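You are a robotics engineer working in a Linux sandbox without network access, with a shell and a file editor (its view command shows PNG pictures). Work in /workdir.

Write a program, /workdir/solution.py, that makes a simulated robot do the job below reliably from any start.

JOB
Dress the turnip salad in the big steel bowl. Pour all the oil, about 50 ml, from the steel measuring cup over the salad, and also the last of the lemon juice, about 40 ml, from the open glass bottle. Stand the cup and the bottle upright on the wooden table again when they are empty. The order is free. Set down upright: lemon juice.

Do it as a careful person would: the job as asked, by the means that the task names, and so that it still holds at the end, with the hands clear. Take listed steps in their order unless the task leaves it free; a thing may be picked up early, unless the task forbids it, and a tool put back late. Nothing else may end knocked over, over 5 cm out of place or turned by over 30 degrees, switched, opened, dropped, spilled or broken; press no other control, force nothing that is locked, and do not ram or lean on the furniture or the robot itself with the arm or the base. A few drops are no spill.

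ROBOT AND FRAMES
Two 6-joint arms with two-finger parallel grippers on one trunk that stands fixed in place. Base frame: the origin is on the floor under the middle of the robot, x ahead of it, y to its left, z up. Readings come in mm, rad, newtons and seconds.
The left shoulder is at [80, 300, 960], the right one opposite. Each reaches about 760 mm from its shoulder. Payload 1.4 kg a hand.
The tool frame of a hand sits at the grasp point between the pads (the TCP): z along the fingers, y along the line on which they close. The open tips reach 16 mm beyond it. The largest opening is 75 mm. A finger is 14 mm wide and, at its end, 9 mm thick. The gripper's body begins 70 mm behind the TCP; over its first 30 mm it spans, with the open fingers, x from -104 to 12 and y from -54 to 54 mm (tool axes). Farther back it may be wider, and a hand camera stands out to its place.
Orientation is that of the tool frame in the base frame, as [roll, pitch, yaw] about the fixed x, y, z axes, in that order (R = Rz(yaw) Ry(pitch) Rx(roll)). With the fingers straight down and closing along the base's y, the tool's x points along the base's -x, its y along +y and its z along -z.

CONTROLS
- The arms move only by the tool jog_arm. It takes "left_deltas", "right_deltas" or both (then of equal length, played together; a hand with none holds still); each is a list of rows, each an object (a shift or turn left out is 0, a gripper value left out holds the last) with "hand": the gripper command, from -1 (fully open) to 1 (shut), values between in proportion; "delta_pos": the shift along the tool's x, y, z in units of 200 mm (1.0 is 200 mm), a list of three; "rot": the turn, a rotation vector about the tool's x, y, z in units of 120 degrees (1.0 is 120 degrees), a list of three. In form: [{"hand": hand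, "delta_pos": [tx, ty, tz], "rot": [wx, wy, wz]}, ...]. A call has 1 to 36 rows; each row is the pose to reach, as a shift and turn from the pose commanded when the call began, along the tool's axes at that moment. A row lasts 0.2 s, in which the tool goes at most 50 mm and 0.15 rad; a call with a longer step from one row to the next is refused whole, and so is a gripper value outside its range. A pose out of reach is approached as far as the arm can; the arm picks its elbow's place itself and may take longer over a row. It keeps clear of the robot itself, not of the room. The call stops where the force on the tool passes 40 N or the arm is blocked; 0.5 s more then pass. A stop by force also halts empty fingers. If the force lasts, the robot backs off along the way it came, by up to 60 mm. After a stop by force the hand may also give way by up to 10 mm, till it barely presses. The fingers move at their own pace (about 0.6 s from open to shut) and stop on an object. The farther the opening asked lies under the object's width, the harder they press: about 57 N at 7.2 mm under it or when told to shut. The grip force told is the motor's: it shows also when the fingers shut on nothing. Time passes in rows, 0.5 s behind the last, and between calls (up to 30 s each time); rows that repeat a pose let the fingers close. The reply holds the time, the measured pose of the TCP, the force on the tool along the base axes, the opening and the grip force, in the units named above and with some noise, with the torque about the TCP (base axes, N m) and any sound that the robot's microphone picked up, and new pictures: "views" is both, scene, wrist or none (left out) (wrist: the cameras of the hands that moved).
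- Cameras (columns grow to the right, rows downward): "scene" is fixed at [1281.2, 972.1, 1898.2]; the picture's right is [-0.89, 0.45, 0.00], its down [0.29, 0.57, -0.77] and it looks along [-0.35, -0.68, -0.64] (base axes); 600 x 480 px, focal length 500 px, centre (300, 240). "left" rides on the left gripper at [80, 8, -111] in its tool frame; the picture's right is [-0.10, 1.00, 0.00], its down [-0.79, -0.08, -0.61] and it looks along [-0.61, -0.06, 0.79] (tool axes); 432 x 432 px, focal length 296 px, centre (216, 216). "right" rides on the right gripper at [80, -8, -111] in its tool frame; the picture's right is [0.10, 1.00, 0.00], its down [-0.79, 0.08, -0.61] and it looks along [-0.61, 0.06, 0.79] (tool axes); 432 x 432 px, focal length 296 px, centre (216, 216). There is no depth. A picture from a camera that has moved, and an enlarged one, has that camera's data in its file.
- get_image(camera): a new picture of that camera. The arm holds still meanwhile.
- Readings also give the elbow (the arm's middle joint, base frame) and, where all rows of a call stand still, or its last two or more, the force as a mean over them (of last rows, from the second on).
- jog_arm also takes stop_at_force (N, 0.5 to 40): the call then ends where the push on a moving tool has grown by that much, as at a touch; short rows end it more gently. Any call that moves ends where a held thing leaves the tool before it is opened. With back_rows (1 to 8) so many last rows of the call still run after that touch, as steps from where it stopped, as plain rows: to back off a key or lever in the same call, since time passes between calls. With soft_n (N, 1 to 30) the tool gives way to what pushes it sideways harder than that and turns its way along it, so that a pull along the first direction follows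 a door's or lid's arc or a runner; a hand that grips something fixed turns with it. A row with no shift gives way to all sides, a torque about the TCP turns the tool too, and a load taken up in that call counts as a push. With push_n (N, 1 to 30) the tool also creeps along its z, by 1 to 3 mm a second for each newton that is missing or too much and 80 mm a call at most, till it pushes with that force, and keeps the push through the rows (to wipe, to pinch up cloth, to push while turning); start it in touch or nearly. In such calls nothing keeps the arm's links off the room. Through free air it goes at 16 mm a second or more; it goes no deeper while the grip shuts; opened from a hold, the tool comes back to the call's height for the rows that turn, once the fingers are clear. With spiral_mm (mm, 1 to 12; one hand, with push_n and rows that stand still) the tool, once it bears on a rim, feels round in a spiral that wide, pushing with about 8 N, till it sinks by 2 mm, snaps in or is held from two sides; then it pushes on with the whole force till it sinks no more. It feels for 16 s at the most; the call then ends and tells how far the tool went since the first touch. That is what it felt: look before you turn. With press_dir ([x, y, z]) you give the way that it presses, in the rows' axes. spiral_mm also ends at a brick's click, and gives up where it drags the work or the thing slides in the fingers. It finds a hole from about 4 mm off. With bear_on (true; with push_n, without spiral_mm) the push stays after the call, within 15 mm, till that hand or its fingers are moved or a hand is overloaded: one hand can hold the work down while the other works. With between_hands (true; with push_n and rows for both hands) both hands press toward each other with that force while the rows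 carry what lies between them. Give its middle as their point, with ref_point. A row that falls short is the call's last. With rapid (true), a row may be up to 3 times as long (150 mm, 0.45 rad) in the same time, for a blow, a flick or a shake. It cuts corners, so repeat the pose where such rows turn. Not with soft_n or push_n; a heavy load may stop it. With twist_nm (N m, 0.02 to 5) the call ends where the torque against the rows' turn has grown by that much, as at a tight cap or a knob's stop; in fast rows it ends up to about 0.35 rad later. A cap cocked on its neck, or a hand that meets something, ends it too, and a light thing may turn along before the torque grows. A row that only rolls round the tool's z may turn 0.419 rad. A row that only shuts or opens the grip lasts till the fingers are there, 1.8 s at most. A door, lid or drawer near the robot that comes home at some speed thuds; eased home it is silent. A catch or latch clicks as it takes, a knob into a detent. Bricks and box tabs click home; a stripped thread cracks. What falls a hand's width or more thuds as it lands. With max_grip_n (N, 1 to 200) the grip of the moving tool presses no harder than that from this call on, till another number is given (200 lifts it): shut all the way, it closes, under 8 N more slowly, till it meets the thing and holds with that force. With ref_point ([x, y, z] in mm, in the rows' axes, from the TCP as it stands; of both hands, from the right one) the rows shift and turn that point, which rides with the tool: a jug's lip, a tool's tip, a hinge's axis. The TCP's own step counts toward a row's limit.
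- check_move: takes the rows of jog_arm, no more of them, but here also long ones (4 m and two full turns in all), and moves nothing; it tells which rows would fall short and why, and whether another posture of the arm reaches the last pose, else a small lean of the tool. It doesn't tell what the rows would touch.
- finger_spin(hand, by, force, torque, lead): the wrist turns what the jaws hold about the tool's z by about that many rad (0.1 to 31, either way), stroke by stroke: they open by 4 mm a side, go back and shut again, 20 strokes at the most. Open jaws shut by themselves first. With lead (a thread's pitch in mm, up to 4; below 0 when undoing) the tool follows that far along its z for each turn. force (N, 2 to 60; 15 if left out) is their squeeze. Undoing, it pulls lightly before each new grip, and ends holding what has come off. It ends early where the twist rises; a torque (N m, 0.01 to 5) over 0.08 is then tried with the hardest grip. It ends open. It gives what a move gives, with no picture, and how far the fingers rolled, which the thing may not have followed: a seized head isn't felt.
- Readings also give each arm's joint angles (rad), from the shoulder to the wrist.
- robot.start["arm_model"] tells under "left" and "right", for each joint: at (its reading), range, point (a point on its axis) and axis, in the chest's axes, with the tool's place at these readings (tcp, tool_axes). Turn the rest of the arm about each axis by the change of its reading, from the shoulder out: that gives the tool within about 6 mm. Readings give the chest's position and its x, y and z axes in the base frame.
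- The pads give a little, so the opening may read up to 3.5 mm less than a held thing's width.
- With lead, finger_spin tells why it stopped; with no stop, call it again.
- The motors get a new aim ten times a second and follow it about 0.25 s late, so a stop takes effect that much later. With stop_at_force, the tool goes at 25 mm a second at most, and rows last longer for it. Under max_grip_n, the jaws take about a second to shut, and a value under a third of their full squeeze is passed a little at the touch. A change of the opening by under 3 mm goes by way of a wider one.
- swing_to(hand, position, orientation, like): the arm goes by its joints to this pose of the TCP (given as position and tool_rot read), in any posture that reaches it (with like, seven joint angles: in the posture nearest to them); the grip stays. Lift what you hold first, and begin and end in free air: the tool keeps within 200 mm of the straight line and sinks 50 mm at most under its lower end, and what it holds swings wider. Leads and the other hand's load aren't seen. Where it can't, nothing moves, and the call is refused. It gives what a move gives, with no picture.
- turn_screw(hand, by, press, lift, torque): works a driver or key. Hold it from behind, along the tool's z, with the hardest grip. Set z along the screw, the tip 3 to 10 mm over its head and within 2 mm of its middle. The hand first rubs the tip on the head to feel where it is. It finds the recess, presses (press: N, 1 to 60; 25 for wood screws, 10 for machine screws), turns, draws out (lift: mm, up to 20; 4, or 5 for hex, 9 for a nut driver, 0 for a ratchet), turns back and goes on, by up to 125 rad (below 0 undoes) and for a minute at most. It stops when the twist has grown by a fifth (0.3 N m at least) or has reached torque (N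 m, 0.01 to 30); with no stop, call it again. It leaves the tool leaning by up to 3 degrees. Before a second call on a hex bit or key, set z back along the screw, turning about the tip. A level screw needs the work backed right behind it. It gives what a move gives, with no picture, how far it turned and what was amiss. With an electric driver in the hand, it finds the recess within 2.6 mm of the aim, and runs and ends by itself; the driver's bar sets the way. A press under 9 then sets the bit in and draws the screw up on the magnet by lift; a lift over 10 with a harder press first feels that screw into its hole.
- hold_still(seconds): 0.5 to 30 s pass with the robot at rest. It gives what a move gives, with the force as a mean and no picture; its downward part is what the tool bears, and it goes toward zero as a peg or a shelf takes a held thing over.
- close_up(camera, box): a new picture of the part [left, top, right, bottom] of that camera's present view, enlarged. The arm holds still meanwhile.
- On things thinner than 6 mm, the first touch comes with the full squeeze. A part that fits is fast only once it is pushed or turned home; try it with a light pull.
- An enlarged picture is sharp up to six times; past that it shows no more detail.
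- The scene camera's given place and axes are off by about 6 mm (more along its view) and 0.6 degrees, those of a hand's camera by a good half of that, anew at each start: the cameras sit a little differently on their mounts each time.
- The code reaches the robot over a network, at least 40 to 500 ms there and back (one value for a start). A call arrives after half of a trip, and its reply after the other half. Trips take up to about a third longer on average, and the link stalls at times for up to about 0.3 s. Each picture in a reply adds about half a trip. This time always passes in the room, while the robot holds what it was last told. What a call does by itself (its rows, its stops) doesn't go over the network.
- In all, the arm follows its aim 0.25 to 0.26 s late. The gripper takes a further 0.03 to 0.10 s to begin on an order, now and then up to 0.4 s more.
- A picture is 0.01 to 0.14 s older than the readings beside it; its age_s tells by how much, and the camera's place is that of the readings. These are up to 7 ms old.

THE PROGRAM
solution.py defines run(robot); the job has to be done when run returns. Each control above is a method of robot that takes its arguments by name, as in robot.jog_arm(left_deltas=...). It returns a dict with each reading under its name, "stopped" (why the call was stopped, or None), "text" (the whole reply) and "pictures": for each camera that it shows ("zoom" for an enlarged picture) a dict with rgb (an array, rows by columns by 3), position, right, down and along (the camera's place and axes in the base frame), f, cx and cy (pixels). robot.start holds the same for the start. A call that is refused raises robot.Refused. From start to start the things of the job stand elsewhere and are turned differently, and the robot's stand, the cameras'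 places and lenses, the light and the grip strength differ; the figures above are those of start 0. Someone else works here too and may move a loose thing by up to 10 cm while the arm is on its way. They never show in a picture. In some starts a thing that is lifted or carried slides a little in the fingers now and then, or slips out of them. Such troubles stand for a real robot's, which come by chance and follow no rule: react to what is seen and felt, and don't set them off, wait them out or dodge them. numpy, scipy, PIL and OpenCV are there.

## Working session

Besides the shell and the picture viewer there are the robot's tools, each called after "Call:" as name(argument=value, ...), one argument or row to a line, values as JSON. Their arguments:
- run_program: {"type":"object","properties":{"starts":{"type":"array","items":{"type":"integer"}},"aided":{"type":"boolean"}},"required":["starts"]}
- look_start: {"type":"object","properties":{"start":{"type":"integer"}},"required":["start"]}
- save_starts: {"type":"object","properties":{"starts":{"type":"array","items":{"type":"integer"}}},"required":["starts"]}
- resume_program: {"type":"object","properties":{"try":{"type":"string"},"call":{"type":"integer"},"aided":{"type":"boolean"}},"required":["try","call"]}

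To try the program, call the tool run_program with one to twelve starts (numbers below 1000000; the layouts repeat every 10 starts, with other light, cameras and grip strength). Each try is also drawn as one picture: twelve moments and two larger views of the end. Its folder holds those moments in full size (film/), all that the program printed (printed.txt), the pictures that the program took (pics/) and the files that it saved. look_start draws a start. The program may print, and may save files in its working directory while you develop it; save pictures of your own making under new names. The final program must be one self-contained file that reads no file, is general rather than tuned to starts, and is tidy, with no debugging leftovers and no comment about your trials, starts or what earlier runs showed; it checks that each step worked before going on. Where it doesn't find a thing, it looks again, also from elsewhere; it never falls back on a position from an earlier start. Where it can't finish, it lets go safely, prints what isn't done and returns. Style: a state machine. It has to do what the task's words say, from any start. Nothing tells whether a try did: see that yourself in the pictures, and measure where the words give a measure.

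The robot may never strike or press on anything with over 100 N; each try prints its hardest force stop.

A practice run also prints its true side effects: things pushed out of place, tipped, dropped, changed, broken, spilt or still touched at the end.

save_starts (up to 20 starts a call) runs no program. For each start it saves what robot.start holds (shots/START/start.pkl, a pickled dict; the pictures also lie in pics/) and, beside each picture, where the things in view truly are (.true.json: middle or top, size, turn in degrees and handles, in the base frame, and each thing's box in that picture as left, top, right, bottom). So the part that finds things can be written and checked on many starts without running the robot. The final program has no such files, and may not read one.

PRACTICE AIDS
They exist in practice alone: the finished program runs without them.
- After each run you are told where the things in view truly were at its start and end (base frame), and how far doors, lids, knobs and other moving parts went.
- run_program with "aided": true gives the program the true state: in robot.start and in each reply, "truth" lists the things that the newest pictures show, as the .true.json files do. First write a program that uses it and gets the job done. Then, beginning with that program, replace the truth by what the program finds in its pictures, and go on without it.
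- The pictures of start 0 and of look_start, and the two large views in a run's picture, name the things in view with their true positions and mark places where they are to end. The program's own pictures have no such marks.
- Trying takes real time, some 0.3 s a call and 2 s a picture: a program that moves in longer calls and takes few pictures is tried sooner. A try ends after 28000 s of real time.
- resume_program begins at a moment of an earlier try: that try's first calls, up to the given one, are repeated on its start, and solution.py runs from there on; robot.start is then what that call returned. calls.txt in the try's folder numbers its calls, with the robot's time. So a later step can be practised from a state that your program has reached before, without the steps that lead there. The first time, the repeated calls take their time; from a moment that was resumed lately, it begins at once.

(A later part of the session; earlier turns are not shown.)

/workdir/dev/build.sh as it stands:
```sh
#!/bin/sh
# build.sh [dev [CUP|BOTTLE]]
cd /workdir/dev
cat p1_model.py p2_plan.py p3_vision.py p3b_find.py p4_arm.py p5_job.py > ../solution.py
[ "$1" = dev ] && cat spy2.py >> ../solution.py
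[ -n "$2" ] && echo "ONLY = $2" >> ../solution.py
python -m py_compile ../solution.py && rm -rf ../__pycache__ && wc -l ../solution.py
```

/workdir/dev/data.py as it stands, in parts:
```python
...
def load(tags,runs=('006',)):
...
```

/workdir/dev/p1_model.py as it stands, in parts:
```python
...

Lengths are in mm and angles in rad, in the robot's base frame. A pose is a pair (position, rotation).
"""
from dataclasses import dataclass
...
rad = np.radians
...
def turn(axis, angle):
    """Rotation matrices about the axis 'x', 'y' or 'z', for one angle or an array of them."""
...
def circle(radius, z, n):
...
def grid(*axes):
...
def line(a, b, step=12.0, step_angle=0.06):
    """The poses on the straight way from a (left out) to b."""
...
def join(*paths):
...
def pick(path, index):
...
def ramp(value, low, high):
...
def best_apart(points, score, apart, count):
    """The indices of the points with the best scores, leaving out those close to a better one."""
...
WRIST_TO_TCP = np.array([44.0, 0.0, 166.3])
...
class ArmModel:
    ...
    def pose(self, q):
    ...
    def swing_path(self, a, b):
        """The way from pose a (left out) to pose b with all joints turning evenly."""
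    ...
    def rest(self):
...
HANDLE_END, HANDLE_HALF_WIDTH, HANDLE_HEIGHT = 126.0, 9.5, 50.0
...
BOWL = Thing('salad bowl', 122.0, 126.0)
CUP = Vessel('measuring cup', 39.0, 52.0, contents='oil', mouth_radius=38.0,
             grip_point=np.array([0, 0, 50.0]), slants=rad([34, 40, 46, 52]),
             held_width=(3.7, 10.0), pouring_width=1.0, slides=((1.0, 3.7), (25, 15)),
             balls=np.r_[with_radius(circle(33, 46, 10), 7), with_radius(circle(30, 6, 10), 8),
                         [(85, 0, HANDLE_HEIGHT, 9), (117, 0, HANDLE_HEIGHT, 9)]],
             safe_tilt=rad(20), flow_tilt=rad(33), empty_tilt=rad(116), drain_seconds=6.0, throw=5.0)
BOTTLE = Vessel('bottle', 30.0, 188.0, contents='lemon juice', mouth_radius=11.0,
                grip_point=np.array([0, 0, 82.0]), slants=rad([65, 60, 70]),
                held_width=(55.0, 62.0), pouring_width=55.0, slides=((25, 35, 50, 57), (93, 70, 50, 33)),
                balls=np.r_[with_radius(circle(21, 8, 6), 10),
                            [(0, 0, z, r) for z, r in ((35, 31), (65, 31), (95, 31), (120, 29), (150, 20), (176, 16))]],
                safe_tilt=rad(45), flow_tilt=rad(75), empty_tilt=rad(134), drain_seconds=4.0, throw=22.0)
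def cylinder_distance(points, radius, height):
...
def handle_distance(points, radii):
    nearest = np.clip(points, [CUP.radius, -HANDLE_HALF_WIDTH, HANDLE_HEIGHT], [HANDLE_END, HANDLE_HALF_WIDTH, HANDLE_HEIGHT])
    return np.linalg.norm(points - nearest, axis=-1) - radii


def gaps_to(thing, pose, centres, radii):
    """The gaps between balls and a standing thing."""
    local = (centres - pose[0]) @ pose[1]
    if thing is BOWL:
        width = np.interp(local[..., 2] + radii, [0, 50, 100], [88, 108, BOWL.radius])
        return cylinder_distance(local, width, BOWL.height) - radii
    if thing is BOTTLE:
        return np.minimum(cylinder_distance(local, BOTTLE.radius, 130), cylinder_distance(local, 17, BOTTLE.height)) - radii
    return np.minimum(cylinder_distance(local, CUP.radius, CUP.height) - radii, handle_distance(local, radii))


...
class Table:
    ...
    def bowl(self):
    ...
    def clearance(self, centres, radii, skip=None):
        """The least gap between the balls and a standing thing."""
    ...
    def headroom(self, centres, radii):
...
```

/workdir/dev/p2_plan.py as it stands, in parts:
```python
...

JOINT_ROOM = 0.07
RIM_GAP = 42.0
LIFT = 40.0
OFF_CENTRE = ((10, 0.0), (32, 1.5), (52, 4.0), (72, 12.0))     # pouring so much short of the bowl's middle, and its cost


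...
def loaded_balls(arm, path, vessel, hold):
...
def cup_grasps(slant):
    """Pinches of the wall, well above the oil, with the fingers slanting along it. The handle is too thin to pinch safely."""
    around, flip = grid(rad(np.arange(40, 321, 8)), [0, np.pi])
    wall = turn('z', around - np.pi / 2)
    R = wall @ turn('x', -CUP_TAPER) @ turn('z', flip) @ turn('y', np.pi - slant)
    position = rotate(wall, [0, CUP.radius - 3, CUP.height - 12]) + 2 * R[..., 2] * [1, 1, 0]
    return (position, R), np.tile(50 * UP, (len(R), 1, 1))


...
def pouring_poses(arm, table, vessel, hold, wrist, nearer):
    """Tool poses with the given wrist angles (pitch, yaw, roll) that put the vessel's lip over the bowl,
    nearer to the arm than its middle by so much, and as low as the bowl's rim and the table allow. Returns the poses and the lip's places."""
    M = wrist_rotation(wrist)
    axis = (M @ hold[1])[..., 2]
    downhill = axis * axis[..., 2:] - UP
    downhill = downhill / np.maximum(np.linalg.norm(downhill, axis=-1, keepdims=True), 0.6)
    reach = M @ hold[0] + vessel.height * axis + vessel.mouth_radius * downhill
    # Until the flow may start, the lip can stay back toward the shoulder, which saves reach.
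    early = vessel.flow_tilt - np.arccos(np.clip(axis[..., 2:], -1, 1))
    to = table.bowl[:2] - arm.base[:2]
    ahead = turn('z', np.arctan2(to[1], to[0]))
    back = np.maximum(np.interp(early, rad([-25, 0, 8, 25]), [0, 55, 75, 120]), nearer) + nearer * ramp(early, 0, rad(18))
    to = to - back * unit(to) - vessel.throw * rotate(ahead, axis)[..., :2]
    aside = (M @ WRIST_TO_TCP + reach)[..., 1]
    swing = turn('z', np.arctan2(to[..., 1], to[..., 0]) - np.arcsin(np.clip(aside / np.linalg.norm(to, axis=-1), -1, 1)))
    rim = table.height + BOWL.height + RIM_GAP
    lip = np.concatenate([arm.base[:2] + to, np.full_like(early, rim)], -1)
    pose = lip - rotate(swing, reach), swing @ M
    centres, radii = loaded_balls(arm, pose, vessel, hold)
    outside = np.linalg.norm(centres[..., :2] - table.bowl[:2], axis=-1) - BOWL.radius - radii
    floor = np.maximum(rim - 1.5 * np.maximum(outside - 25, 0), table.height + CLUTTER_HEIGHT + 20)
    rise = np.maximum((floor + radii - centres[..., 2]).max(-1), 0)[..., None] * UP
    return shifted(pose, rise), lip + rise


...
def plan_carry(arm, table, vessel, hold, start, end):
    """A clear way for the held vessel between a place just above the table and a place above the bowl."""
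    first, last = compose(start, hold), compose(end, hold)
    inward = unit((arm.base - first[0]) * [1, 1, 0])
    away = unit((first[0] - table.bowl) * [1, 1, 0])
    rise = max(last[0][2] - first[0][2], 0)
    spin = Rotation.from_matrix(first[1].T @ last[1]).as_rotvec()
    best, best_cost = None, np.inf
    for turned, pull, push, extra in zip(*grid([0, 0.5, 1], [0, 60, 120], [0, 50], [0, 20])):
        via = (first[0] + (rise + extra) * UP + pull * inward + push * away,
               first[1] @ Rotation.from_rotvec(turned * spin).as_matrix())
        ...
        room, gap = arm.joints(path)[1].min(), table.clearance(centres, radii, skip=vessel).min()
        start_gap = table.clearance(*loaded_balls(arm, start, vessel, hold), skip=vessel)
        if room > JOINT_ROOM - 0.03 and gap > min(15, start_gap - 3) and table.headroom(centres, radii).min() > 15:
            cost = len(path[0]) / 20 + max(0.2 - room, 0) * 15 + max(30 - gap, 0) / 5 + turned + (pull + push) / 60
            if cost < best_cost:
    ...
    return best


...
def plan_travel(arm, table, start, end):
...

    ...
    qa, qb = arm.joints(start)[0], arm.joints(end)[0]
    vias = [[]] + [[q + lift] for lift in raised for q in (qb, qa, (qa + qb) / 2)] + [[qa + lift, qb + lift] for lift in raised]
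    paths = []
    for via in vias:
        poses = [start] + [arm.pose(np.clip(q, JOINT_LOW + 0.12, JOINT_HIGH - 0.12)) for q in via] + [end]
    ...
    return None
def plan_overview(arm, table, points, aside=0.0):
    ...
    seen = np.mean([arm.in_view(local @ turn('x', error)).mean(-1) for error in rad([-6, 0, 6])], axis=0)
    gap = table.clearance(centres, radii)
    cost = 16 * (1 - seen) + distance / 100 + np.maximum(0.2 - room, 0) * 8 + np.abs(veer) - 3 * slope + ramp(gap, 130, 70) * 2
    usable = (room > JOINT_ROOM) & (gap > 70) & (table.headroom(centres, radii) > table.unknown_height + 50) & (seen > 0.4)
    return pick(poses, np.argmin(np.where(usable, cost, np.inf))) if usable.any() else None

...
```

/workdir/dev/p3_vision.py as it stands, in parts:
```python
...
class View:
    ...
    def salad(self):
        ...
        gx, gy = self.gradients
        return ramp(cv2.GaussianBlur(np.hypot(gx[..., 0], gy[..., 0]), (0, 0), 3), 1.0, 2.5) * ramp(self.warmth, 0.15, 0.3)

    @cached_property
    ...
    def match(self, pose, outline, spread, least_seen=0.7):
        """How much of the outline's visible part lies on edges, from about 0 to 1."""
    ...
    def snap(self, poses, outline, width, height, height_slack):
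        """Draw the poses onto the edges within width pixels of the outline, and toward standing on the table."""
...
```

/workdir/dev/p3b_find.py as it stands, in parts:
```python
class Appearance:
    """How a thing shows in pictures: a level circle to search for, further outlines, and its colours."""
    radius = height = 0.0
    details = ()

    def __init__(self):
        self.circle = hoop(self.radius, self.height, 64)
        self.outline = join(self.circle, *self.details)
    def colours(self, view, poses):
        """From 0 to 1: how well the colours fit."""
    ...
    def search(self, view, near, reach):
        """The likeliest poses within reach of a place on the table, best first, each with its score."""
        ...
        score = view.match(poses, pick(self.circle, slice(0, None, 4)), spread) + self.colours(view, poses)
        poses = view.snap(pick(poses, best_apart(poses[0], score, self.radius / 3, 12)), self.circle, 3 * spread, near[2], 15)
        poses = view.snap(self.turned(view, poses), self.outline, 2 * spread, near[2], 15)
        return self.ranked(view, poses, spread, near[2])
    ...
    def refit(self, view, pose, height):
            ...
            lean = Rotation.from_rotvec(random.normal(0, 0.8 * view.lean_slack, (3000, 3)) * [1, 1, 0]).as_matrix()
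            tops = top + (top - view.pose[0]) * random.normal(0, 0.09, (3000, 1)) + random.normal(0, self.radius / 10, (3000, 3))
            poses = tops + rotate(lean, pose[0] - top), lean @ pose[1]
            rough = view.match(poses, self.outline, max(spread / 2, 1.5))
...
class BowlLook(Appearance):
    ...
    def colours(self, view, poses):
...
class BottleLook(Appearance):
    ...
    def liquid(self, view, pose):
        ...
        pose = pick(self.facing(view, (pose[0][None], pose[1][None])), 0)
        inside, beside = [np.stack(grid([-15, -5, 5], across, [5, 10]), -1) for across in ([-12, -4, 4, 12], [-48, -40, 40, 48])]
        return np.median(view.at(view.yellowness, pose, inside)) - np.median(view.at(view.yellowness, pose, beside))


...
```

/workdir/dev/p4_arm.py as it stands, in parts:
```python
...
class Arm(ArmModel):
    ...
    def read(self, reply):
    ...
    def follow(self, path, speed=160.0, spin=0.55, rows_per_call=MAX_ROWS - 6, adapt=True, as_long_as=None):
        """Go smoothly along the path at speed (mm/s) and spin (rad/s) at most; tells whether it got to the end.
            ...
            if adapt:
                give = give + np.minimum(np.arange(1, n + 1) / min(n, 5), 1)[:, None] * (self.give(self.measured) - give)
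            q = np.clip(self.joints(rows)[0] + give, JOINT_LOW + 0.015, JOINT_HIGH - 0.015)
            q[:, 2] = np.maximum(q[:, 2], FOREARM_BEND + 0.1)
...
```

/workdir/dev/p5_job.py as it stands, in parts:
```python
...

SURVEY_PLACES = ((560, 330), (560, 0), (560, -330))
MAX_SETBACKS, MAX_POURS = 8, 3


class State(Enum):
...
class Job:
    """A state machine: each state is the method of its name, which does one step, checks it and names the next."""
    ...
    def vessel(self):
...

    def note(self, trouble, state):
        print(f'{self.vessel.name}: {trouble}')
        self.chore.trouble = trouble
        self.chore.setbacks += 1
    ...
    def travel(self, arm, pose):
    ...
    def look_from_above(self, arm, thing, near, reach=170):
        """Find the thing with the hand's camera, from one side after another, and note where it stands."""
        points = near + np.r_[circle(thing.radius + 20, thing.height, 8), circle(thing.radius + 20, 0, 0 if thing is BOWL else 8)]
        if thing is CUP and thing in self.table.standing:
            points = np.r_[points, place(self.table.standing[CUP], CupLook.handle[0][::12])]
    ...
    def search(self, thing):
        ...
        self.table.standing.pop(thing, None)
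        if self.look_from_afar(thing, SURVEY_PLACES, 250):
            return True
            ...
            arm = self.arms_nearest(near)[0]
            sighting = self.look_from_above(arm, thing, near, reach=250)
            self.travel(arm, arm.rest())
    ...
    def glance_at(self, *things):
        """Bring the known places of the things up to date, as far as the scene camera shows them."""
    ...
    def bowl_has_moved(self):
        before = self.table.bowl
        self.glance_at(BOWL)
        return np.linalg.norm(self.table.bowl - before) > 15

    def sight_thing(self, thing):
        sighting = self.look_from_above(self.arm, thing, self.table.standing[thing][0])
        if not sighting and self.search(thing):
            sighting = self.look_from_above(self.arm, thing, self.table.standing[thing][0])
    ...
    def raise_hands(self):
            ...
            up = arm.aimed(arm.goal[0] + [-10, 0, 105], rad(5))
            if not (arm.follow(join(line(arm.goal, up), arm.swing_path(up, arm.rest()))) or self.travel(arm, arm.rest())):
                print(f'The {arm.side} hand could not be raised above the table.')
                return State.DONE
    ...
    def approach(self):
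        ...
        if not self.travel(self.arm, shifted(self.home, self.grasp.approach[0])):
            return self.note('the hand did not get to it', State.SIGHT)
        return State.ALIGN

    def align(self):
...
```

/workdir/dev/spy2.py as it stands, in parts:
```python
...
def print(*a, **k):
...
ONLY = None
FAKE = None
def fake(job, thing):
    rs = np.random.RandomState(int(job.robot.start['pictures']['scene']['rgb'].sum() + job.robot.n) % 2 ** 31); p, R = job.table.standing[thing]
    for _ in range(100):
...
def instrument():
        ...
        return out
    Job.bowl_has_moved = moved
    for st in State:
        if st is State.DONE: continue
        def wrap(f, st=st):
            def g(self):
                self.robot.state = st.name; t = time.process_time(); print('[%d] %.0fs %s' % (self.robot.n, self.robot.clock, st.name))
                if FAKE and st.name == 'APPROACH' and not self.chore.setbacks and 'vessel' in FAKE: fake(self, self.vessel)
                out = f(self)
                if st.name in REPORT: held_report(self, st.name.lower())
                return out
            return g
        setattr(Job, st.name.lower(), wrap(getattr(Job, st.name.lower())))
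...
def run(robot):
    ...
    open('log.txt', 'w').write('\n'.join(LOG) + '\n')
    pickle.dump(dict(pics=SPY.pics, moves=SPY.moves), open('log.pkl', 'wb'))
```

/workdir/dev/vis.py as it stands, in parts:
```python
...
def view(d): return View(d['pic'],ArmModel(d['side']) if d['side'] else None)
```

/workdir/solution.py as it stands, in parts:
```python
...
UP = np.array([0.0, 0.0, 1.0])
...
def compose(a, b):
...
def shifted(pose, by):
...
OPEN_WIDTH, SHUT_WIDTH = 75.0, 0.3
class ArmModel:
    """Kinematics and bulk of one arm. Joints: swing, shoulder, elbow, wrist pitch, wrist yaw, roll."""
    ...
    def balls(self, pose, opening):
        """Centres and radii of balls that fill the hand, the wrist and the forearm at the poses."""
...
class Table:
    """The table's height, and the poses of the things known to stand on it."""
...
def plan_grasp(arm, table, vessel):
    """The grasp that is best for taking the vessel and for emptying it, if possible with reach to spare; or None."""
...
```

View /workdir/v/ends015.png

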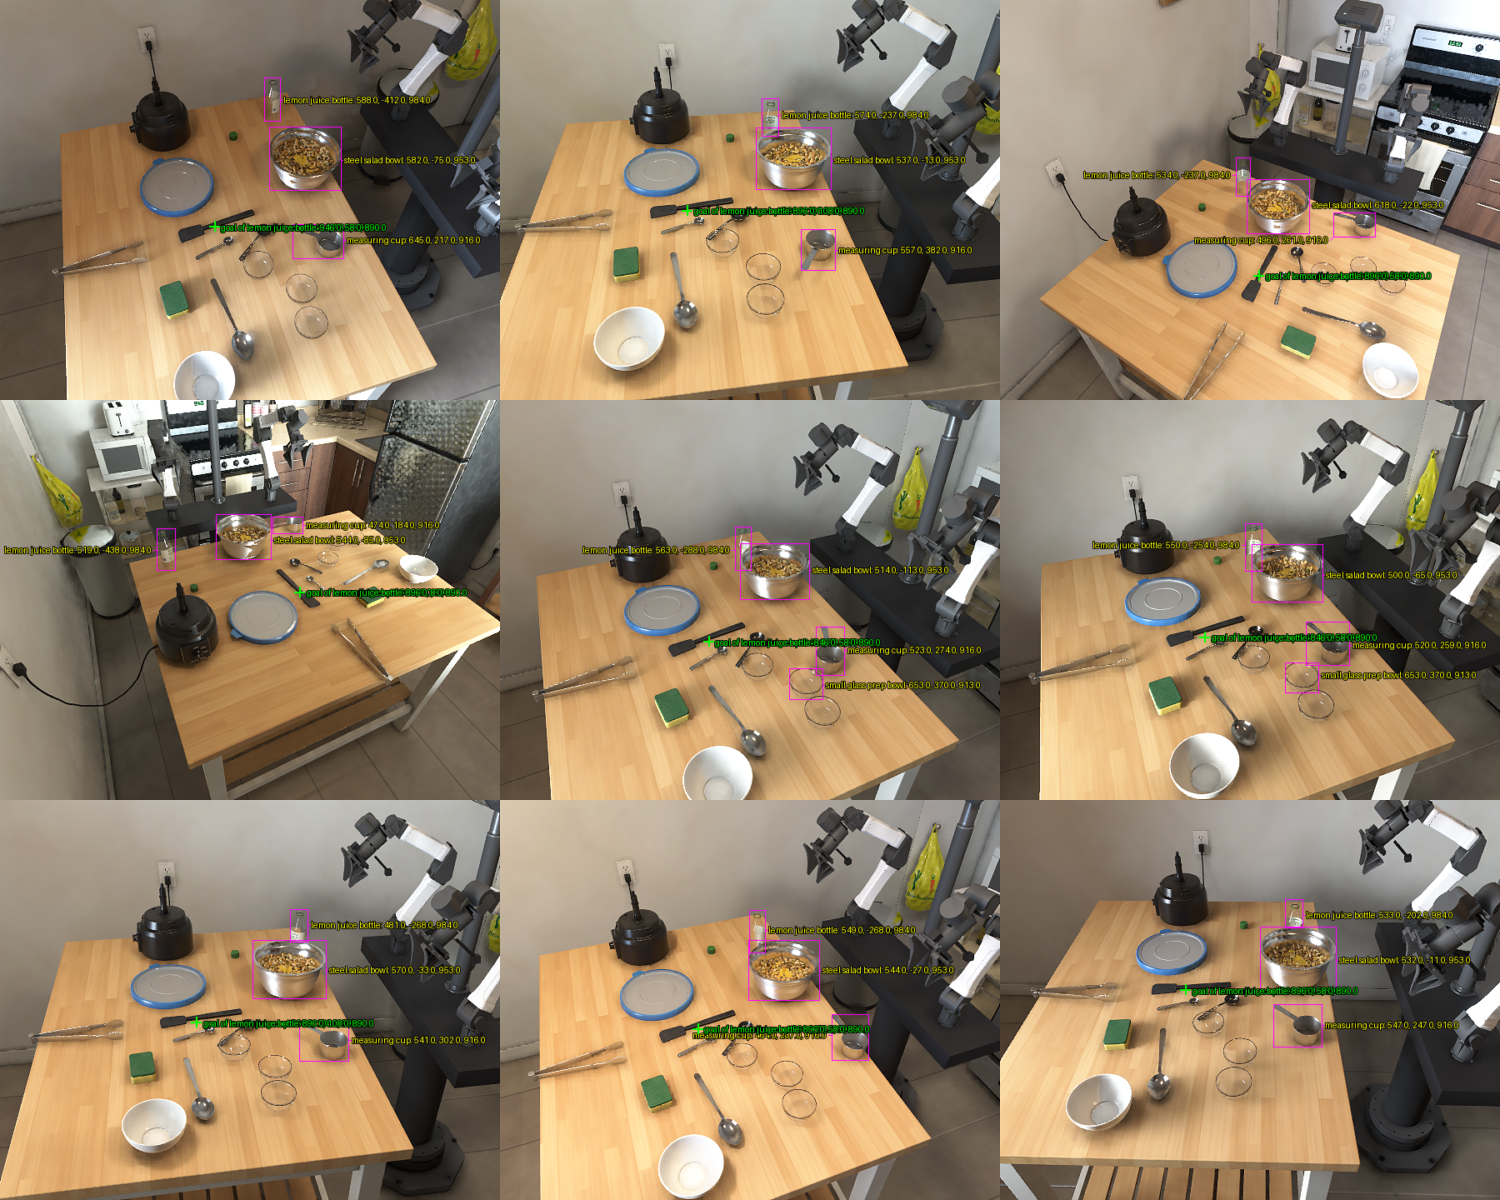

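```bash
cd /workdir/dev; mkdir -p old/v16 && cp p*.py spy2.py old/v16/ && python - <<'E'
def sub(path, a, b, n=1):
    s = open(path).read(); assert s.count(a) == n, (path, a, s.count(a)); open(path, 'w').write(s.replace(a, b))
# ---- p1
sub('p1_model.py', '''Lengths are in mm and angles in rad, in the robot's base frame. A pose is a pair (position, rotation).
''', '''The scene camera finds the bowl, the cup and the bottle. Each vessel is then taken by the nearer hand, guided by
that hand's camera, tipped empty over the bowl, stood down by touch and looked at again. The class Job at the end
of the file is the state machine that does this.

Lengths are in mm and angles in rad, in the robot's base frame. A pose is a pair (position, rotation), and a path
is the same pair with a leading axis.
''')
sub('p1_model.py', '''    nearest = np.clip(points, [CUP.radius, -HANDLE_HALF_WIDTH, HANDLE_HEIGHT], [HANDLE_END, HANDLE_HALF_WIDTH, HANDLE_HEIGHT])
''', '''    nearest = np.clip(points, [CUP.radius, -HANDLE_HALF_WIDTH, HANDLE_HEIGHT],
                      [HANDLE_END, HANDLE_HALF_WIDTH, HANDLE_HEIGHT])
''')
sub('p1_model.py', '''        return np.minimum(cylinder_distance(local, BOTTLE.radius, 130), cylinder_distance(local, 17, BOTTLE.height)) - radii
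''', '''        body, neck = cylinder_distance(local, BOTTLE.radius, 130), cylinder_distance(local, 17, BOTTLE.height)
        return np.minimum(body, neck) - radii
''')
# ---- p2
sub('p2_plan.py', '''JOINT_ROOM = 0.07
RIM_GAP = 42.0
LIFT = 40.0
OFF_CENTRE = ((10, 0.0), (32, 1.5), (52, 4.0), (72, 12.0))     # pouring so much short of the bowl's middle, and its cost
''', '''JOINT_ROOM = 0.07           # plans stay so far inside the joints' limits
RIM_GAP = 42.0              # the hand and its load stay so far above the bowl's rim
LIFT = 40.0                 # a vessel leaves the table and comes back to it straight, from this height
OFF_CENTRE = ((10, 0.0), (32, 1.5), (52, 4.0), (72, 12.0))  # how far short of the bowl's middle to pour, and the cost
''')
sub('p2_plan.py', '''    """Pinches of the wall, well above the oil, with the fingers slanting along it. The handle is too thin to pinch safely."""
''', '''    """Pinches of the wall, well above the oil, with the fingers slanting along it; the handle is too thin to hold."""
''')
sub('p2_plan.py', '''    nearer to the arm than its middle by so much, and as low as the bowl's rim and the table allow. Returns the poses and the lip's places."""
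''', '''    nearer to the arm than its middle by so much, and as low as the bowl's rim and the table allow.
    Returns the poses and the lip's places."""
''')
sub('p2_plan.py', '''    back = np.maximum(np.interp(early, rad([-25, 0, 8, 25]), [0, 55, 75, 120]), nearer) + nearer * ramp(early, 0, rad(18))
''', '''    back = np.maximum(np.interp(early, rad([-25, 0, 8, 25]), [0, 55, 75, 120]), nearer)
    back = back + nearer * ramp(early, 0, rad(18))
''')
sub('p2_plan.py', '''    aside = (M @ WRIST_TO_TCP + reach)[..., 1]
    swing = turn('z', np.arctan2(to[..., 1], to[..., 0]) - np.arcsin(np.clip(aside / np.linalg.norm(to, axis=-1), -1, 1)))
''', '''    aside = (M @ WRIST_TO_TCP + reach)[..., 1] / np.linalg.norm(to, axis=-1)
    swing = turn('z', np.arctan2(to[..., 1], to[..., 0]) - np.arcsin(np.clip(aside, -1, 1)))
''')
sub('p2_plan.py', '''    vias = [[]] + [[q + lift] for lift in raised for q in (qb, qa, (qa + qb) / 2)] + [[qa + lift, qb + lift] for lift in raised]
''', '''    vias = [[]] + [[q + lift] for lift in raised for q in (qb, qa, (qa + qb) / 2)]
    vias += [[qa + lift, qb + lift] for lift in raised]
''')
sub('p2_plan.py', '''    gap = table.clearance(centres, radii)
    cost = 16 * (1 - seen) + distance / 100 + np.maximum(0.2 - room, 0) * 8 + np.abs(veer) - 3 * slope + ramp(gap, 130, 70) * 2
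    usable = (room > JOINT_ROOM) & (gap > 70) & (table.headroom(centres, radii) > table.unknown_height + 50) & (seen > 0.4)
''', '''    gap, headroom = table.clearance(centres, radii), table.headroom(centres, radii)
    cost = (16 * (1 - seen) + distance / 100 + np.maximum(0.2 - room, 0) * 8 + np.abs(veer) - 3 * slope
            + ramp(gap, 130, 70) * 2)
    usable = (room > JOINT_ROOM) & (gap > 70) & (headroom > table.unknown_height + 50) & (seen > 0.4)
''')
sub('p2_plan.py', '''    best, best_cost = None, np.inf
    for turned,''', '''    start_gap = table.clearance(*loaded_balls(arm, start, vessel, hold), skip=vessel)
    best, best_cost = None, np.inf
    for turned,''')
sub('p2_plan.py', '''        start_gap = table.clearance(*loaded_balls(arm, start, vessel, hold), skip=vessel)
        if room >''', '''        if room >''')
# ---- p3
sub('p3_vision.py', '''        return ramp(cv2.GaussianBlur(np.hypot(gx[..., 0], gy[..., 0]), (0, 0), 3), 1.0, 2.5) * ramp(self.warmth, 0.15, 0.3)
''', '''        busy = cv2.GaussianBlur(np.hypot(gx[..., 0], gy[..., 0]), (0, 0), 3)
        return ramp(busy, 1.0, 2.5) * ramp(self.warmth, 0.15, 0.3)
''')
sub('p3b_find.py', '''        poses = view.snap(pick(poses, best_apart(poses[0], score, self.radius / 3, 12)), self.circle, 3 * spread, near[2], 15)
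''', '''        poses = pick(poses, best_apart(poses[0], score, self.radius / 3, 12))
        poses = view.snap(poses, self.circle, 3 * spread, near[2], 15)
''')
sub('p3b_find.py', '''            tops = top + (top - view.pose[0]) * random.normal(0, 0.09, (3000, 1)) + random.normal(0, self.radius / 10, (3000, 3))
''', '''            deeper = (top - view.pose[0]) * random.normal(0, 0.09, (3000, 1))
            tops = top + deeper + random.normal(0, self.radius / 10, (3000, 3))
''')
sub('p3b_find.py', '''        inside, beside = [np.stack(grid([-15, -5, 5], across, [5, 10]), -1) for across in ([-12, -4, 4, 12], [-48, -40, 40, 48])]
''', '''        inside, beside = [np.stack(grid([-15, -5, 5], across, [5, 10]), -1)
                          for across in ([-12, -4, 4, 12], [-48, -40, 40, 48])]
''')
sub('p3b_find.py', '''    """How a thing shows in pictures: a level circle to search for, further outlines, and its colours."""
    radius = height = 0.0
    details = ()
''', '''    """How a thing shows in pictures: a level circle to search for, further outlines, and its colours."""
    radius = height = 0.0
    details = ()
    surroundings = None                 # points that an enlarged picture of it should take in
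    enough = enough_by_hand = 1.0       # the least scores for a sighting by the scene camera and by a hand's
''')
# ---- p4
sub('p4_arm.py', '''                give = give + np.minimum(np.arange(1, n + 1) / min(n, 5), 1)[:, None] * (self.give(self.measured) - give)
''', '''                blend = np.minimum(np.arange(1, n + 1) / min(n, 5), 1)[:, None]
                give = give + blend * (self.give(self.measured) - give)
''')
# ---- p5
P = 'p5_job.py'
sub(P, '''SURVEY_PLACES = ((560, 330), (560, 0), (560, -330))
MAX_SETBACKS, MAX_POURS = 8, 3
''', '''SURVEY_PLACES = ((560, 330), (560, 0), (560, -330))     # the middles of three circles that cover the arms' reach
SURVEY_REACH = 250
MAX_SETBACKS, MAX_POURS = 8, 3                          # for each vessel
''')
sub(P, "SURVEY_PLACES, 250)", "SURVEY_PLACES, SURVEY_REACH)", 2)
sub(P, "near, reach=250)", "near, SURVEY_REACH)")
sub(P, '''        points = near + np.r_[circle(thing.radius + 20, thing.height, 8), circle(thing.radius + 20, 0, 0 if thing is BOWL else 8)]
''', '''        heights = [thing.height] if thing is BOWL else [thing.height, 0]
        points = near + np.concatenate([circle(thing.radius + 20, z, 8) for z in heights])
''')
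sub(P, '''            if not (arm.follow(join(line(arm.goal, up), arm.swing_path(up, arm.rest()))) or self.travel(arm, arm.rest())):
''', '''            path = join(line(arm.goal, up), arm.swing_path(up, arm.rest()))
            if not (arm.follow(path) or self.travel(arm, arm.rest())):
''')
sub(P, '''            return self.note('the hand did not get to it', State.SIGHT)
        return State.ALIGN
''', '''            return self.note('the hand did not get to it', State.SIGHT)
        return self.note('the bowl has moved', State.SIGHT) if self.bowl_has_moved() else State.ALIGN
''')
docs = dict(
 raise_hands="Take both hands up, clear of the table and out of the scene camera's way.",
 survey="Find the bowl, the cup and the bottle.",
 next_vessel="Begin on the next vessel, if one is left.",
 choose_arm="Take the nearer arm, unless only the other one can pour the vessel.",
 sight="Measure the places of the bowl and the vessel with the hand's camera, and set the scene camera by it.",
 approach="Plan the grasp and bring the open hand near.",
 align="Go in by stages, and correct the grasp by a picture at each until the corrections are small.",
 back_off="Leave the way the hand came, to look again.",
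 grip="Shut the fingers on the vessel; their opening tells whether they have it.",
 lift="Raise the vessel straight off the table.",
 carry="Bring the vessel over the bowl and tip it to just short of flowing, with an eye on the bowl.",
 pour="Tip the vessel slowly, let it drain, and right it again over the bowl.",
 carry_back="Bring the vessel to just above its place, the higher the farther it has slid.",
 set_down="Lower the vessel until the table bears it.",
 let_go="Open the fingers and draw the hand away.",
 inspect="See that the vessel stands upright and is empty.",
 park="Take the hand up and away.")
for k, d in docs.items():
    sub(P, f"    def {k}(self):\n", f'    def {k}(self):\n        """{d}"""\n')
sub(P, '''    def note(self, trouble, state):
''', '''    def note(self, trouble, state):
        """Count and report a setback, and go on to the state."""
''')
sub(P, '''    def sight_thing(self, thing):
''', '''    def sight_thing(self, thing):
        """Find the thing with the hand's camera where it was last seen, or else wherever a search turns it up."""
''')
E
./build.sh; cd ..; awk 'length>120 {print FNR": "length": "$0}' solution.py; sed -n '/^# -* the job/,$p' solution.py | sed -n '1,75p'
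```

```text
1487 ../solution.py
# ---------------------------------------------------------------- the job

SURVEY_PLACES = ((560, 330), (560, 0), (560, -330))     # the middles of three circles that cover the arms' reach
SURVEY_REACH = 250
MAX_SETBACKS, MAX_POURS = 8, 3                          # for each vessel


class State(Enum):
    RAISE_HANDS = auto()
    SURVEY = auto()
    NEXT_VESSEL = auto()
    CHOOSE_ARM = auto()
    SIGHT = auto()
    APPROACH = auto()
    ALIGN = auto()
    BACK_OFF = auto()
    GRIP = auto()
    LIFT = auto()
    CARRY = auto()
    POUR = auto()
    CARRY_BACK = auto()
    SET_DOWN = auto()
    LET_GO = auto()
    INSPECT = auto()
    PARK = auto()
    DONE = auto()


@dataclass
class Chore:
    """How far the emptying of one vessel has got."""
    vessel: Vessel
    setbacks: int = 0
    pours: int = 0
    empty: bool = False
    stands: bool = False
    trouble: str = 'it was not begun'

    @property
    def hopeless(self):
        return self.setbacks >= MAX_SETBACKS or self.pours >= MAX_POURS


class Job:
    """A state machine: each state is the method of its name, which does one step, checks it and names the next."""

    def __init__(self, robot):
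        self.robot = robot
        self.eyes = Eyes(robot)
        self.arms = [Arm(robot, 'left'), Arm(robot, 'right')]
        self.table = Table(USUAL_TABLE_HEIGHT, {})
        self.chores = [Chore(CUP), Chore(BOTTLE)]
        self.waiting = list(self.chores)
        self.chore = self.arm = self.grasp = self.plan = None
        self.home = None            # the tool's pose at which it takes the vessel and stands it down
        self.empty_give = None      # the joints' give there without a load

    @property
    def vessel(self):
        return self.chore.vessel

    def run(self):
        state = State.RAISE_HANDS
        while state is not State.DONE:
            state = getattr(self, state.name.lower())()
        for chore in self.chores:
            if not chore.empty:
                print(f'Not done: the {chore.vessel.contents} was not seen to be all poured ({chore.trouble}).')
            if not chore.stands:
                print(f'Not done: the {chore.vessel.name} was not seen standing on the table ({chore.trouble}).')

    # ---- helpers

    def note(self, trouble, state):
        """Count and report a setback, and go on to the state."""
```

```bash
cd /workdir; python - <<'E'
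import glob,re,numpy as np
out=[]
for f in sorted(glob.glob('runs/01[2-5]_*/log.txt')):
    state=None; hand=None; first=True
    for l in open(f):
        m=re.match(r'\[\d+\] \d+s (\w+)',l)
        if m: state=m.group(1); first=True; continue
        m=re.search(r'find salad bowl (\w+) (none|\[([^\]]+)\] score ([\d.]+))',l)
        if not m: continue
        p=None if m.group(2)=='none' else np.array(m.group(3).split(),float)
        if m.group(1)!='scene' and p is not None: hand=p
        elif state=='CARRY' and first:
            first=False
            out.append((f.split('/')[1], -1 if p is None else np.linalg.norm((p-hand)[:2]), 0 if p is None else p[2]-890, m.group(4)))
d=np.array([o[1] for o in out]); print(len(d),'none',(d<0).sum(),np.percentile(d[d>=0],[50,90,99,100]))
print([o for o in out if o[1]>8 or o[1]<0])
E
```

```text
94 none 0 [ 0.73434205 17.42850569 47.31811058 47.35652014]
[('012_start25', np.float64(23.54676198546199), np.float64(-16.299999999999955), '0.77'), ('013_start25', np.float64(23.617789905069454), np.float64(-15.5), '0.77'), ('013_start25', np.float64(10.965856099730654), np.float64(0.8999999999999773), '0.87'), ('013_start25', np.float64(11.741379816699546), np.float64(1.3999999999999773), '0.87'), ('013_start30', np.float64(11.648175822848843), np.float64(-2.5), '0.73'), ('013_start30', np.float64(12.432618388738565), np.float64(15.0), '0.79'), ('013_start31', np.float64(47.31521953874884), np.float64(34.60000000000002), '0.85'), ('013_start31', np.float64(42.58321265475399), np.float64(21.799999999999955), '0.86'), ('013_start36', np.float64(47.356520142426), np.float64(-36.39999999999998), '0.79'), ('014_start40', np.float64(18.320753259623295), np.float64(-3.8999999999999773), '0.79'), ('014_start40', np.float64(18.49459380467711),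 np.float64(-4.7999999999999545), '0.78'), ('014_start40', np.float64(17.618456232031228), np.float64(32.200000000000045), '0.79'), ('014_start40', np.float64(16.98528775146303), np.float64(31.5), '0.82'), ('014_start44', np.float64(10.312128781197423), np.float64(4.100000000000023), '0.76'), ('014_start44', np.float64(23.537204591879625), np.float64(-14.299999999999955), '0.79'), ('014_start47', np.float64(18.809572031282404), np.float64(-10.0), '0.50'), ('015_start59', np.float64(14.600342461736984), np.float64(18.0), '0.62')]
```

```bash
cd /workdir; python - <<'E'
import glob,re,numpy as np,pickle
cams={n:np.array(pickle.load(open(f'shots/{n}/start.pkl','rb'))['pictures']['scene']['position']) for n in range(20)}
print([np.abs(cams[n]-cams[n+10]).max().round() for n in range(10)])
out=[]
for f in sorted(glob.glob('runs/01[2-5]_*/log.txt')):
    state=None; hand=None; first=True; cam=cams[int(f.split('/')[1].split('start')[1])%10]; ref=None
    for l in open(f):
        m=re.match(r'\[\d+\] \d+s (\w+)',l)
        if m: state=m.group(1); first=True; continue
        m=re.search(r'find salad bowl (\w+) (none|\[([^\]]+)\] score ([\d.]+))',l)
        if not m: continue
        p=None if m.group(2)=='none' else np.array(m.group(3).split(),float)
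        if m.group(1)!='scene' and p is not None: hand=p
        elif state in('CARRY','CARRY_BACK') and p is not None:
            ray=p+[0,0,124]-cam; q=p+ray*(890-p[2])/ray[2]
            out.append((f.split('/')[1], state, first, round(float(np.linalg.norm((q-hand)[:2])),1), round(float(p[2]-890)), m.group(4))); first=False
d=np.array([o[3] for o in out]); print(len(d),np.percentile(d,[50,90,99,100]))
for o in out:
    if o[3]>12: print(o)
E
```

```text
[np.float64(849.0), np.float64(969.0), np.float64(710.0), np.float64(1109.0), np.float64(233.0), np.float64(134.0), np.float64(214.0), np.float64(800.0), np.float64(1311.0), np.float64(996.0)]
332 [ 9.65  21.95  35.459 69.8  ]
('012_start20', 'CARRY', True, 13.2, 7, '0.79')
('012_start20', 'CARRY', False, 12.8, 6, '0.74')
('012_start20', 'CARRY', False, 31.3, 39, '0.77')
('012_start20', 'CARRY', True, 24.7, 14, '0.78')
('012_start20', 'CARRY', False, 23.4, 11, '0.79')
('012_start20', 'CARRY', False, 25.7, 15, '0.82')
('012_start20', 'CARRY_BACK', True, 22.9, 10, '0.78')
('012_start21', 'CARRY_BACK', True, 12.4, 8, '0.62')
('012_start22', 'CARRY', True, 14.1, 8, '0.91')
('012_start22', 'CARRY', False, 16.4, 9, '0.82')
('012_start22', 'CARRY_BACK', True, 16.6, 10, '0.81')
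('012_start22', 'CARRY', True, 18.1, 11, '0.92')
('012_start22', 'CARRY', False, 18.0, 11, '0.88')
('012_start22', 'CARRY', False, 18.2, 11, '0.91')
('012_start22', 'CARRY_BACK', True, 18.0, 11, '0.91')
('012_start23', 'CARRY', True, 21.5, 15, '0.83')
('012_start23', 'CARRY', False, 21.3, 16, '0.85')
('012_start23', 'CARRY', False, 21.4, 16, '0.77')
('012_start23', 'CARRY_BACK', True, 21.4, 15, '0.85')
('012_start26', 'CARRY', True, 22.0, 15, '0.88')
('012_start26', 'CARRY', False, 22.1, 15, '0.88')
('012_start26', 'CARRY', False, 22.1, 14, '0.87')
('012_start26', 'CARRY_BACK', True, 22.1, 14, '0.88')
('012_start28', 'CARRY', True, 15.7, 11, '0.86')
('012_start28', 'CARRY', False, 19.0, -9, '0.69')
('012_start28', 'CARRY', False, 15.3, 11, '0.75')
('012_start28', 'CARRY_BACK', True, 15.1, 10, '0.75')
('012_start28', 'CARRY', True, 12.3, 8, '0.84')
('012_start28', 'CARRY', False, 13.1, 9, '0.86')
('012_start28', 'CARRY_BACK', True, 12.2, 8, '0.86')
('012_start29', 'CARRY', True, 15.2, 11, '0.72')
('012_start29', 'CARRY', False, 12.8, 6, '0.74')
('012_start29', 'CARRY', False, 34.1, -18, '0.73')
('012_start29', 'CARRY_BACK', True, 13.5, 8, '0.76')
('013_start25', 'CARRY', False, 17.9, -21, '0.81')
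('013_start25', 'CARRY', False, 19.7, -28, '0.83')
('013_start25', 'CARRY_BACK', True, 16.8, -18, '0.79')
('013_start29', 'CARRY', True, 14.9, 10, '0.62')
('013_start29', 'CARRY', False, 15.7, 11, '0.76')
('013_start30', 'CARRY', True, 33.6, 15, '0.79')
('013_start30', 'CARRY', False, 33.9, 18, '0.80')
('013_start30', 'CARRY', False, 35.8, 23, '0.82')
('013_start30', 'CARRY_BACK', True, 33.5, 15, '0.79')
('013_start31', 'CARRY', True, 34.7, 35, '0.85')
('013_start31', 'CARRY', False, 18.1, 7, '0.69')
('013_start31', 'CARRY', False, 12.3, -3, '0.74')
('013_start31', 'CARRY_BACK', True, 12.9, 10, '0.73')
('013_start31', 'CARRY', True, 24.4, 22, '0.86')
('013_start31', 'CARRY', False, 24.2, 22, '0.88')
('013_start31', 'CARRY', False, 17.3, 15, '0.86')
('013_start31', 'CARRY_BACK', True, 16.1, 15, '0.86')
('013_start32', 'CARRY', True, 12.6, 8, '0.83')
('013_start32', 'CARRY', False, 12.8, 8, '0.83')
('013_start33', 'CARRY', True, 18.8, 14, '0.74')
('013_start33', 'CARRY', False, 18.9, 14, '0.59')
('013_start33', 'CARRY', False, 18.8, 14, '0.72')
('013_start33', 'CARRY_BACK', True, 19.2, 14, '0.64')
('013_start36', 'CARRY', True, 15.2, 10, '0.81')
('013_start36', 'CARRY', False, 15.0, 10, '0.69')
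('013_start36', 'CARRY', False, 14.8, 9, '0.73')
('013_start36', 'CARRY_BACK', True, 14.4, 6, '0.67')
('013_start36', 'CARRY', True, 18.6, -36, '0.79')
('013_start38', 'CARRY', True, 13.4, 9, '0.80')
('013_start38', 'CARRY', False, 14.4, 10, '0.84')
('013_start38', 'CARRY_BACK', True, 14.4, 10, '0.84')
('014_start40', 'CARRY', True, 12.8, -4, '0.79')
('014_start40', 'CARRY_BACK', True, 12.5, -5, '0.78')
('014_start40', 'CARRY', False, 15.3, 12, '0.65')
('014_start40', 'CARRY', False, 20.2, 25, '0.68')
('014_start40', 'CARRY_BACK', True, 20.1, 25, '0.70')
('014_start40', 'CARRY', True, 29.4, 32, '0.79')
('014_start40', 'CARRY', False, 28.9, 31, '0.79')
('014_start40', 'CARRY', True, 29.0, 32, '0.82')
('014_start40', 'CARRY', False, 28.4, 30, '0.80')
('014_start40', 'CARRY', False, 28.3, 31, '0.76')
('014_start40', 'CARRY_BACK', True, 29.2, 32, '0.80')
('014_start42', 'CARRY', True, 14.9, 9, '0.84')
('014_start42', 'CARRY', False, 14.6, 9, '0.85')
('014_start42', 'CARRY', True, 14.6, 9, '0.85')
('014_start42', 'CARRY', False, 14.5, 9, '0.85')
('014_start42', 'CARRY', False, 14.8, 9, '0.84')
('014_start42', 'CARRY_BACK', True, 14.6, 9, '0.85')
('014_start43', 'CARRY', True, 13.3, 10, '0.87')
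('014_start43', 'CARRY', False, 13.4, 10, '0.79')
('014_start43', 'CARRY', True, 13.4, 10, '0.79')
('014_start43', 'CARRY', False, 13.7, 11, '0.82')
('014_start43', 'CARRY', False, 13.5, 10, '0.78')
('014_start43', 'CARRY_BACK', True, 13.4, 10, '0.79')
('014_start43', 'CARRY', True, 13.4, 10, '0.87')
('014_start43', 'CARRY', False, 13.2, 9, '0.76')
('014_start43', 'CARRY', True, 13.4, 9, '0.75')
('014_start43', 'CARRY', False, 13.4, 9, '0.85')
('014_start43', 'CARRY', False, 13.4, 10, '0.83')
('014_start43', 'CARRY_BACK', True, 13.5, 9, '0.85')
('014_start46', 'CARRY', True, 15.4, 10, '0.78')
('014_start46', 'CARRY', False, 15.4, 11, '0.76')
('014_start46', 'CARRY', True, 15.4, 11, '0.74')
('014_start46', 'CARRY', False, 15.5, 10, '0.75')
('014_start46', 'CARRY', False, 15.3, 11, '0.78')
('014_start46', 'CARRY_BACK', True, 15.5, 11, '0.75')
('014_start47', 'CARRY', True, 15.9, -10, '0.50')
('015_start50', 'CARRY', True, 13.8, 10, '0.78')
('015_start50', 'CARRY', False, 13.5, 10, '0.75')
('015_start50', 'CARRY', False, 13.5, 10, '0.73')
('015_start50', 'CARRY_BACK', True, 13.2, 9, '0.68')
('015_start50', 'CARRY', True, 33.2, 23, '0.79')
('015_start50', 'CARRY', False, 33.3, 23, '0.75')
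('015_start50', 'CARRY', False, 33.2, 24, '0.77')
('015_start50', 'CARRY_BACK', True, 33.4, 24, '0.78')
('015_start51', 'CARRY', True, 14.7, 10, '0.81')
('015_start51', 'CARRY', False, 14.7, 9, '0.68')
('015_start51', 'CARRY', False, 14.8, 10, '0.74')
('015_start51', 'CARRY_BACK', True, 55.4, -77, '0.76')
('015_start52', 'CARRY', True, 18.6, 8, '0.83')
('015_start52', 'CARRY', False, 17.2, 7, '0.83')
('015_start52', 'CARRY', False, 61.0, -46, '0.80')
('015_start52', 'CARRY_BACK', True, 17.9, 7, '0.83')
('015_start52', 'CARRY', True, 30.2, 18, '0.80')
('015_start52', 'CARRY', False, 31.2, 19, '0.84')
('015_start52', 'CARRY', False, 30.9, 19, '0.81')
('015_start52', 'CARRY_BACK', True, 31.2, 19, '0.84')
('015_start53', 'CARRY', True, 18.9, 13, '0.83')
('015_start53', 'CARRY', False, 19.3, 11, '0.83')
('015_start53', 'CARRY', False, 19.3, 11, '0.83')
('015_start53', 'CARRY_BACK', True, 19.3, 12, '0.84')
('015_start55', 'CARRY', False, 13.3, -22, '0.81')
('015_start56', 'CARRY', True, 15.8, 12, '0.87')
('015_start56', 'CARRY', False, 15.7, 12, '0.70')
('015_start56', 'CARRY', False, 16.0, 11, '0.78')
('015_start56', 'CARRY_BACK', True, 15.9, 12, '0.68')
('015_start57', 'CARRY', False, 69.8, -53, '0.77')
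('015_start58', 'CARRY', True, 12.1, 8, '0.76')
('015_start58', 'CARRY', False, 13.1, 9, '0.68')
('015_start58', 'CARRY_BACK', True, 13.1, 9, '0.68')
('015_start59', 'CARRY', True, 17.4, 18, '0.62')
('015_start59', 'CARRY', False, 12.3, 10, '0.71')
('015_start59', 'CARRY_BACK', True, 12.2, 10, '0.72')
```

```bash
cd /workdir/dev; python - <<'E'
def sub(path, a, b, n=1):
    s = open(path).read(); assert s.count(a) == n, (path, a, s.count(a)); open(path, 'w').write(s.replace(a, b))
sub('p5_job.py', '''        return self.note('the bowl has moved', State.SIGHT) if self.bowl_has_moved() else State.ALIGN
''', '''        self.glance_at(BOWL)
        way_in = shifted(self.home, np.r_[self.grasp.approach, [0 * UP]])
        if self.table.clearance(*self.arm.balls(way_in, OPEN_WIDTH), skip=self.vessel).min() < 0:
            return self.note('the bowl has got in the way', State.SIGHT)
        return State.ALIGN
''')
sub('spy2.py', '''    Job.bowl_has_moved = moved
''', '''    Job.bowl_has_moved = moved
    glance0 = Job.glance_at
    def glance(self, *things):
        before = self.table.bowl.copy(); glance0(self, *things)
        if BOWL in things:
            extra = ''
            if SPY.state == 'APPROACH':
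                way_in = shifted(self.home, np.r_[self.grasp.approach, [0 * UP]]); extra = 'gap %.0f' % self.table.clearance(*self.arm.balls(way_in, OPEN_WIDTH), skip=self.vessel).min()
            print('      glance', SPY.state, 'moved %.1f' % np.linalg.norm(self.table.bowl - before), extra)
    Job.glance_at = glance
''')
sub('spy2.py', '''    pickle.dump(dict(pics=SPY.pics, moves=SPY.moves), open('log.pkl', 'wb'))
''', '''    pickle.dump(dict(pics=[p for p in SPY.pics if KEEP(p)], moves=SPY.moves), open('log.pkl', 'wb'))
''')
sub('spy2.py', "FAKE = None\n", "FAKE = None\nKEEP = lambda p: True\n")
E
./build.sh; cat > t_smoke.py <<'E'
import sys,pickle,numpy as np
sys.path.insert(0,'/workdir'); sys.dont_write_bytecode=True
from solution import *
arm=ArmModel('left'); t=Table(890,{BOWL:(np.array([560,-20,890.]),np.eye(3)),CUP:(np.array([530,200,890.]),turn('z',1.0)),BOTTLE:(np.array([500,-200,890.]),np.eye(3))})
for v,a in ((CUP,arm),(BOTTLE,ArmModel('right'))):
    g=plan_grasp(a,t,v); home=compose(t.standing[v],g.tool)
    w=shifted(home,np.r_[g.approach,[0*UP]]); print(t.clearance(*a.balls(w,OPEN_WIDTH),skip=v))
E
python t_smoke.py; ./build.sh dev
```

```text
1491 ../solution.py
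[72.2693082  70.30239982]
[193.39379674 152.95166085 119.71255997  92.84350379  43.65587499]
1618 ../solution.py
```

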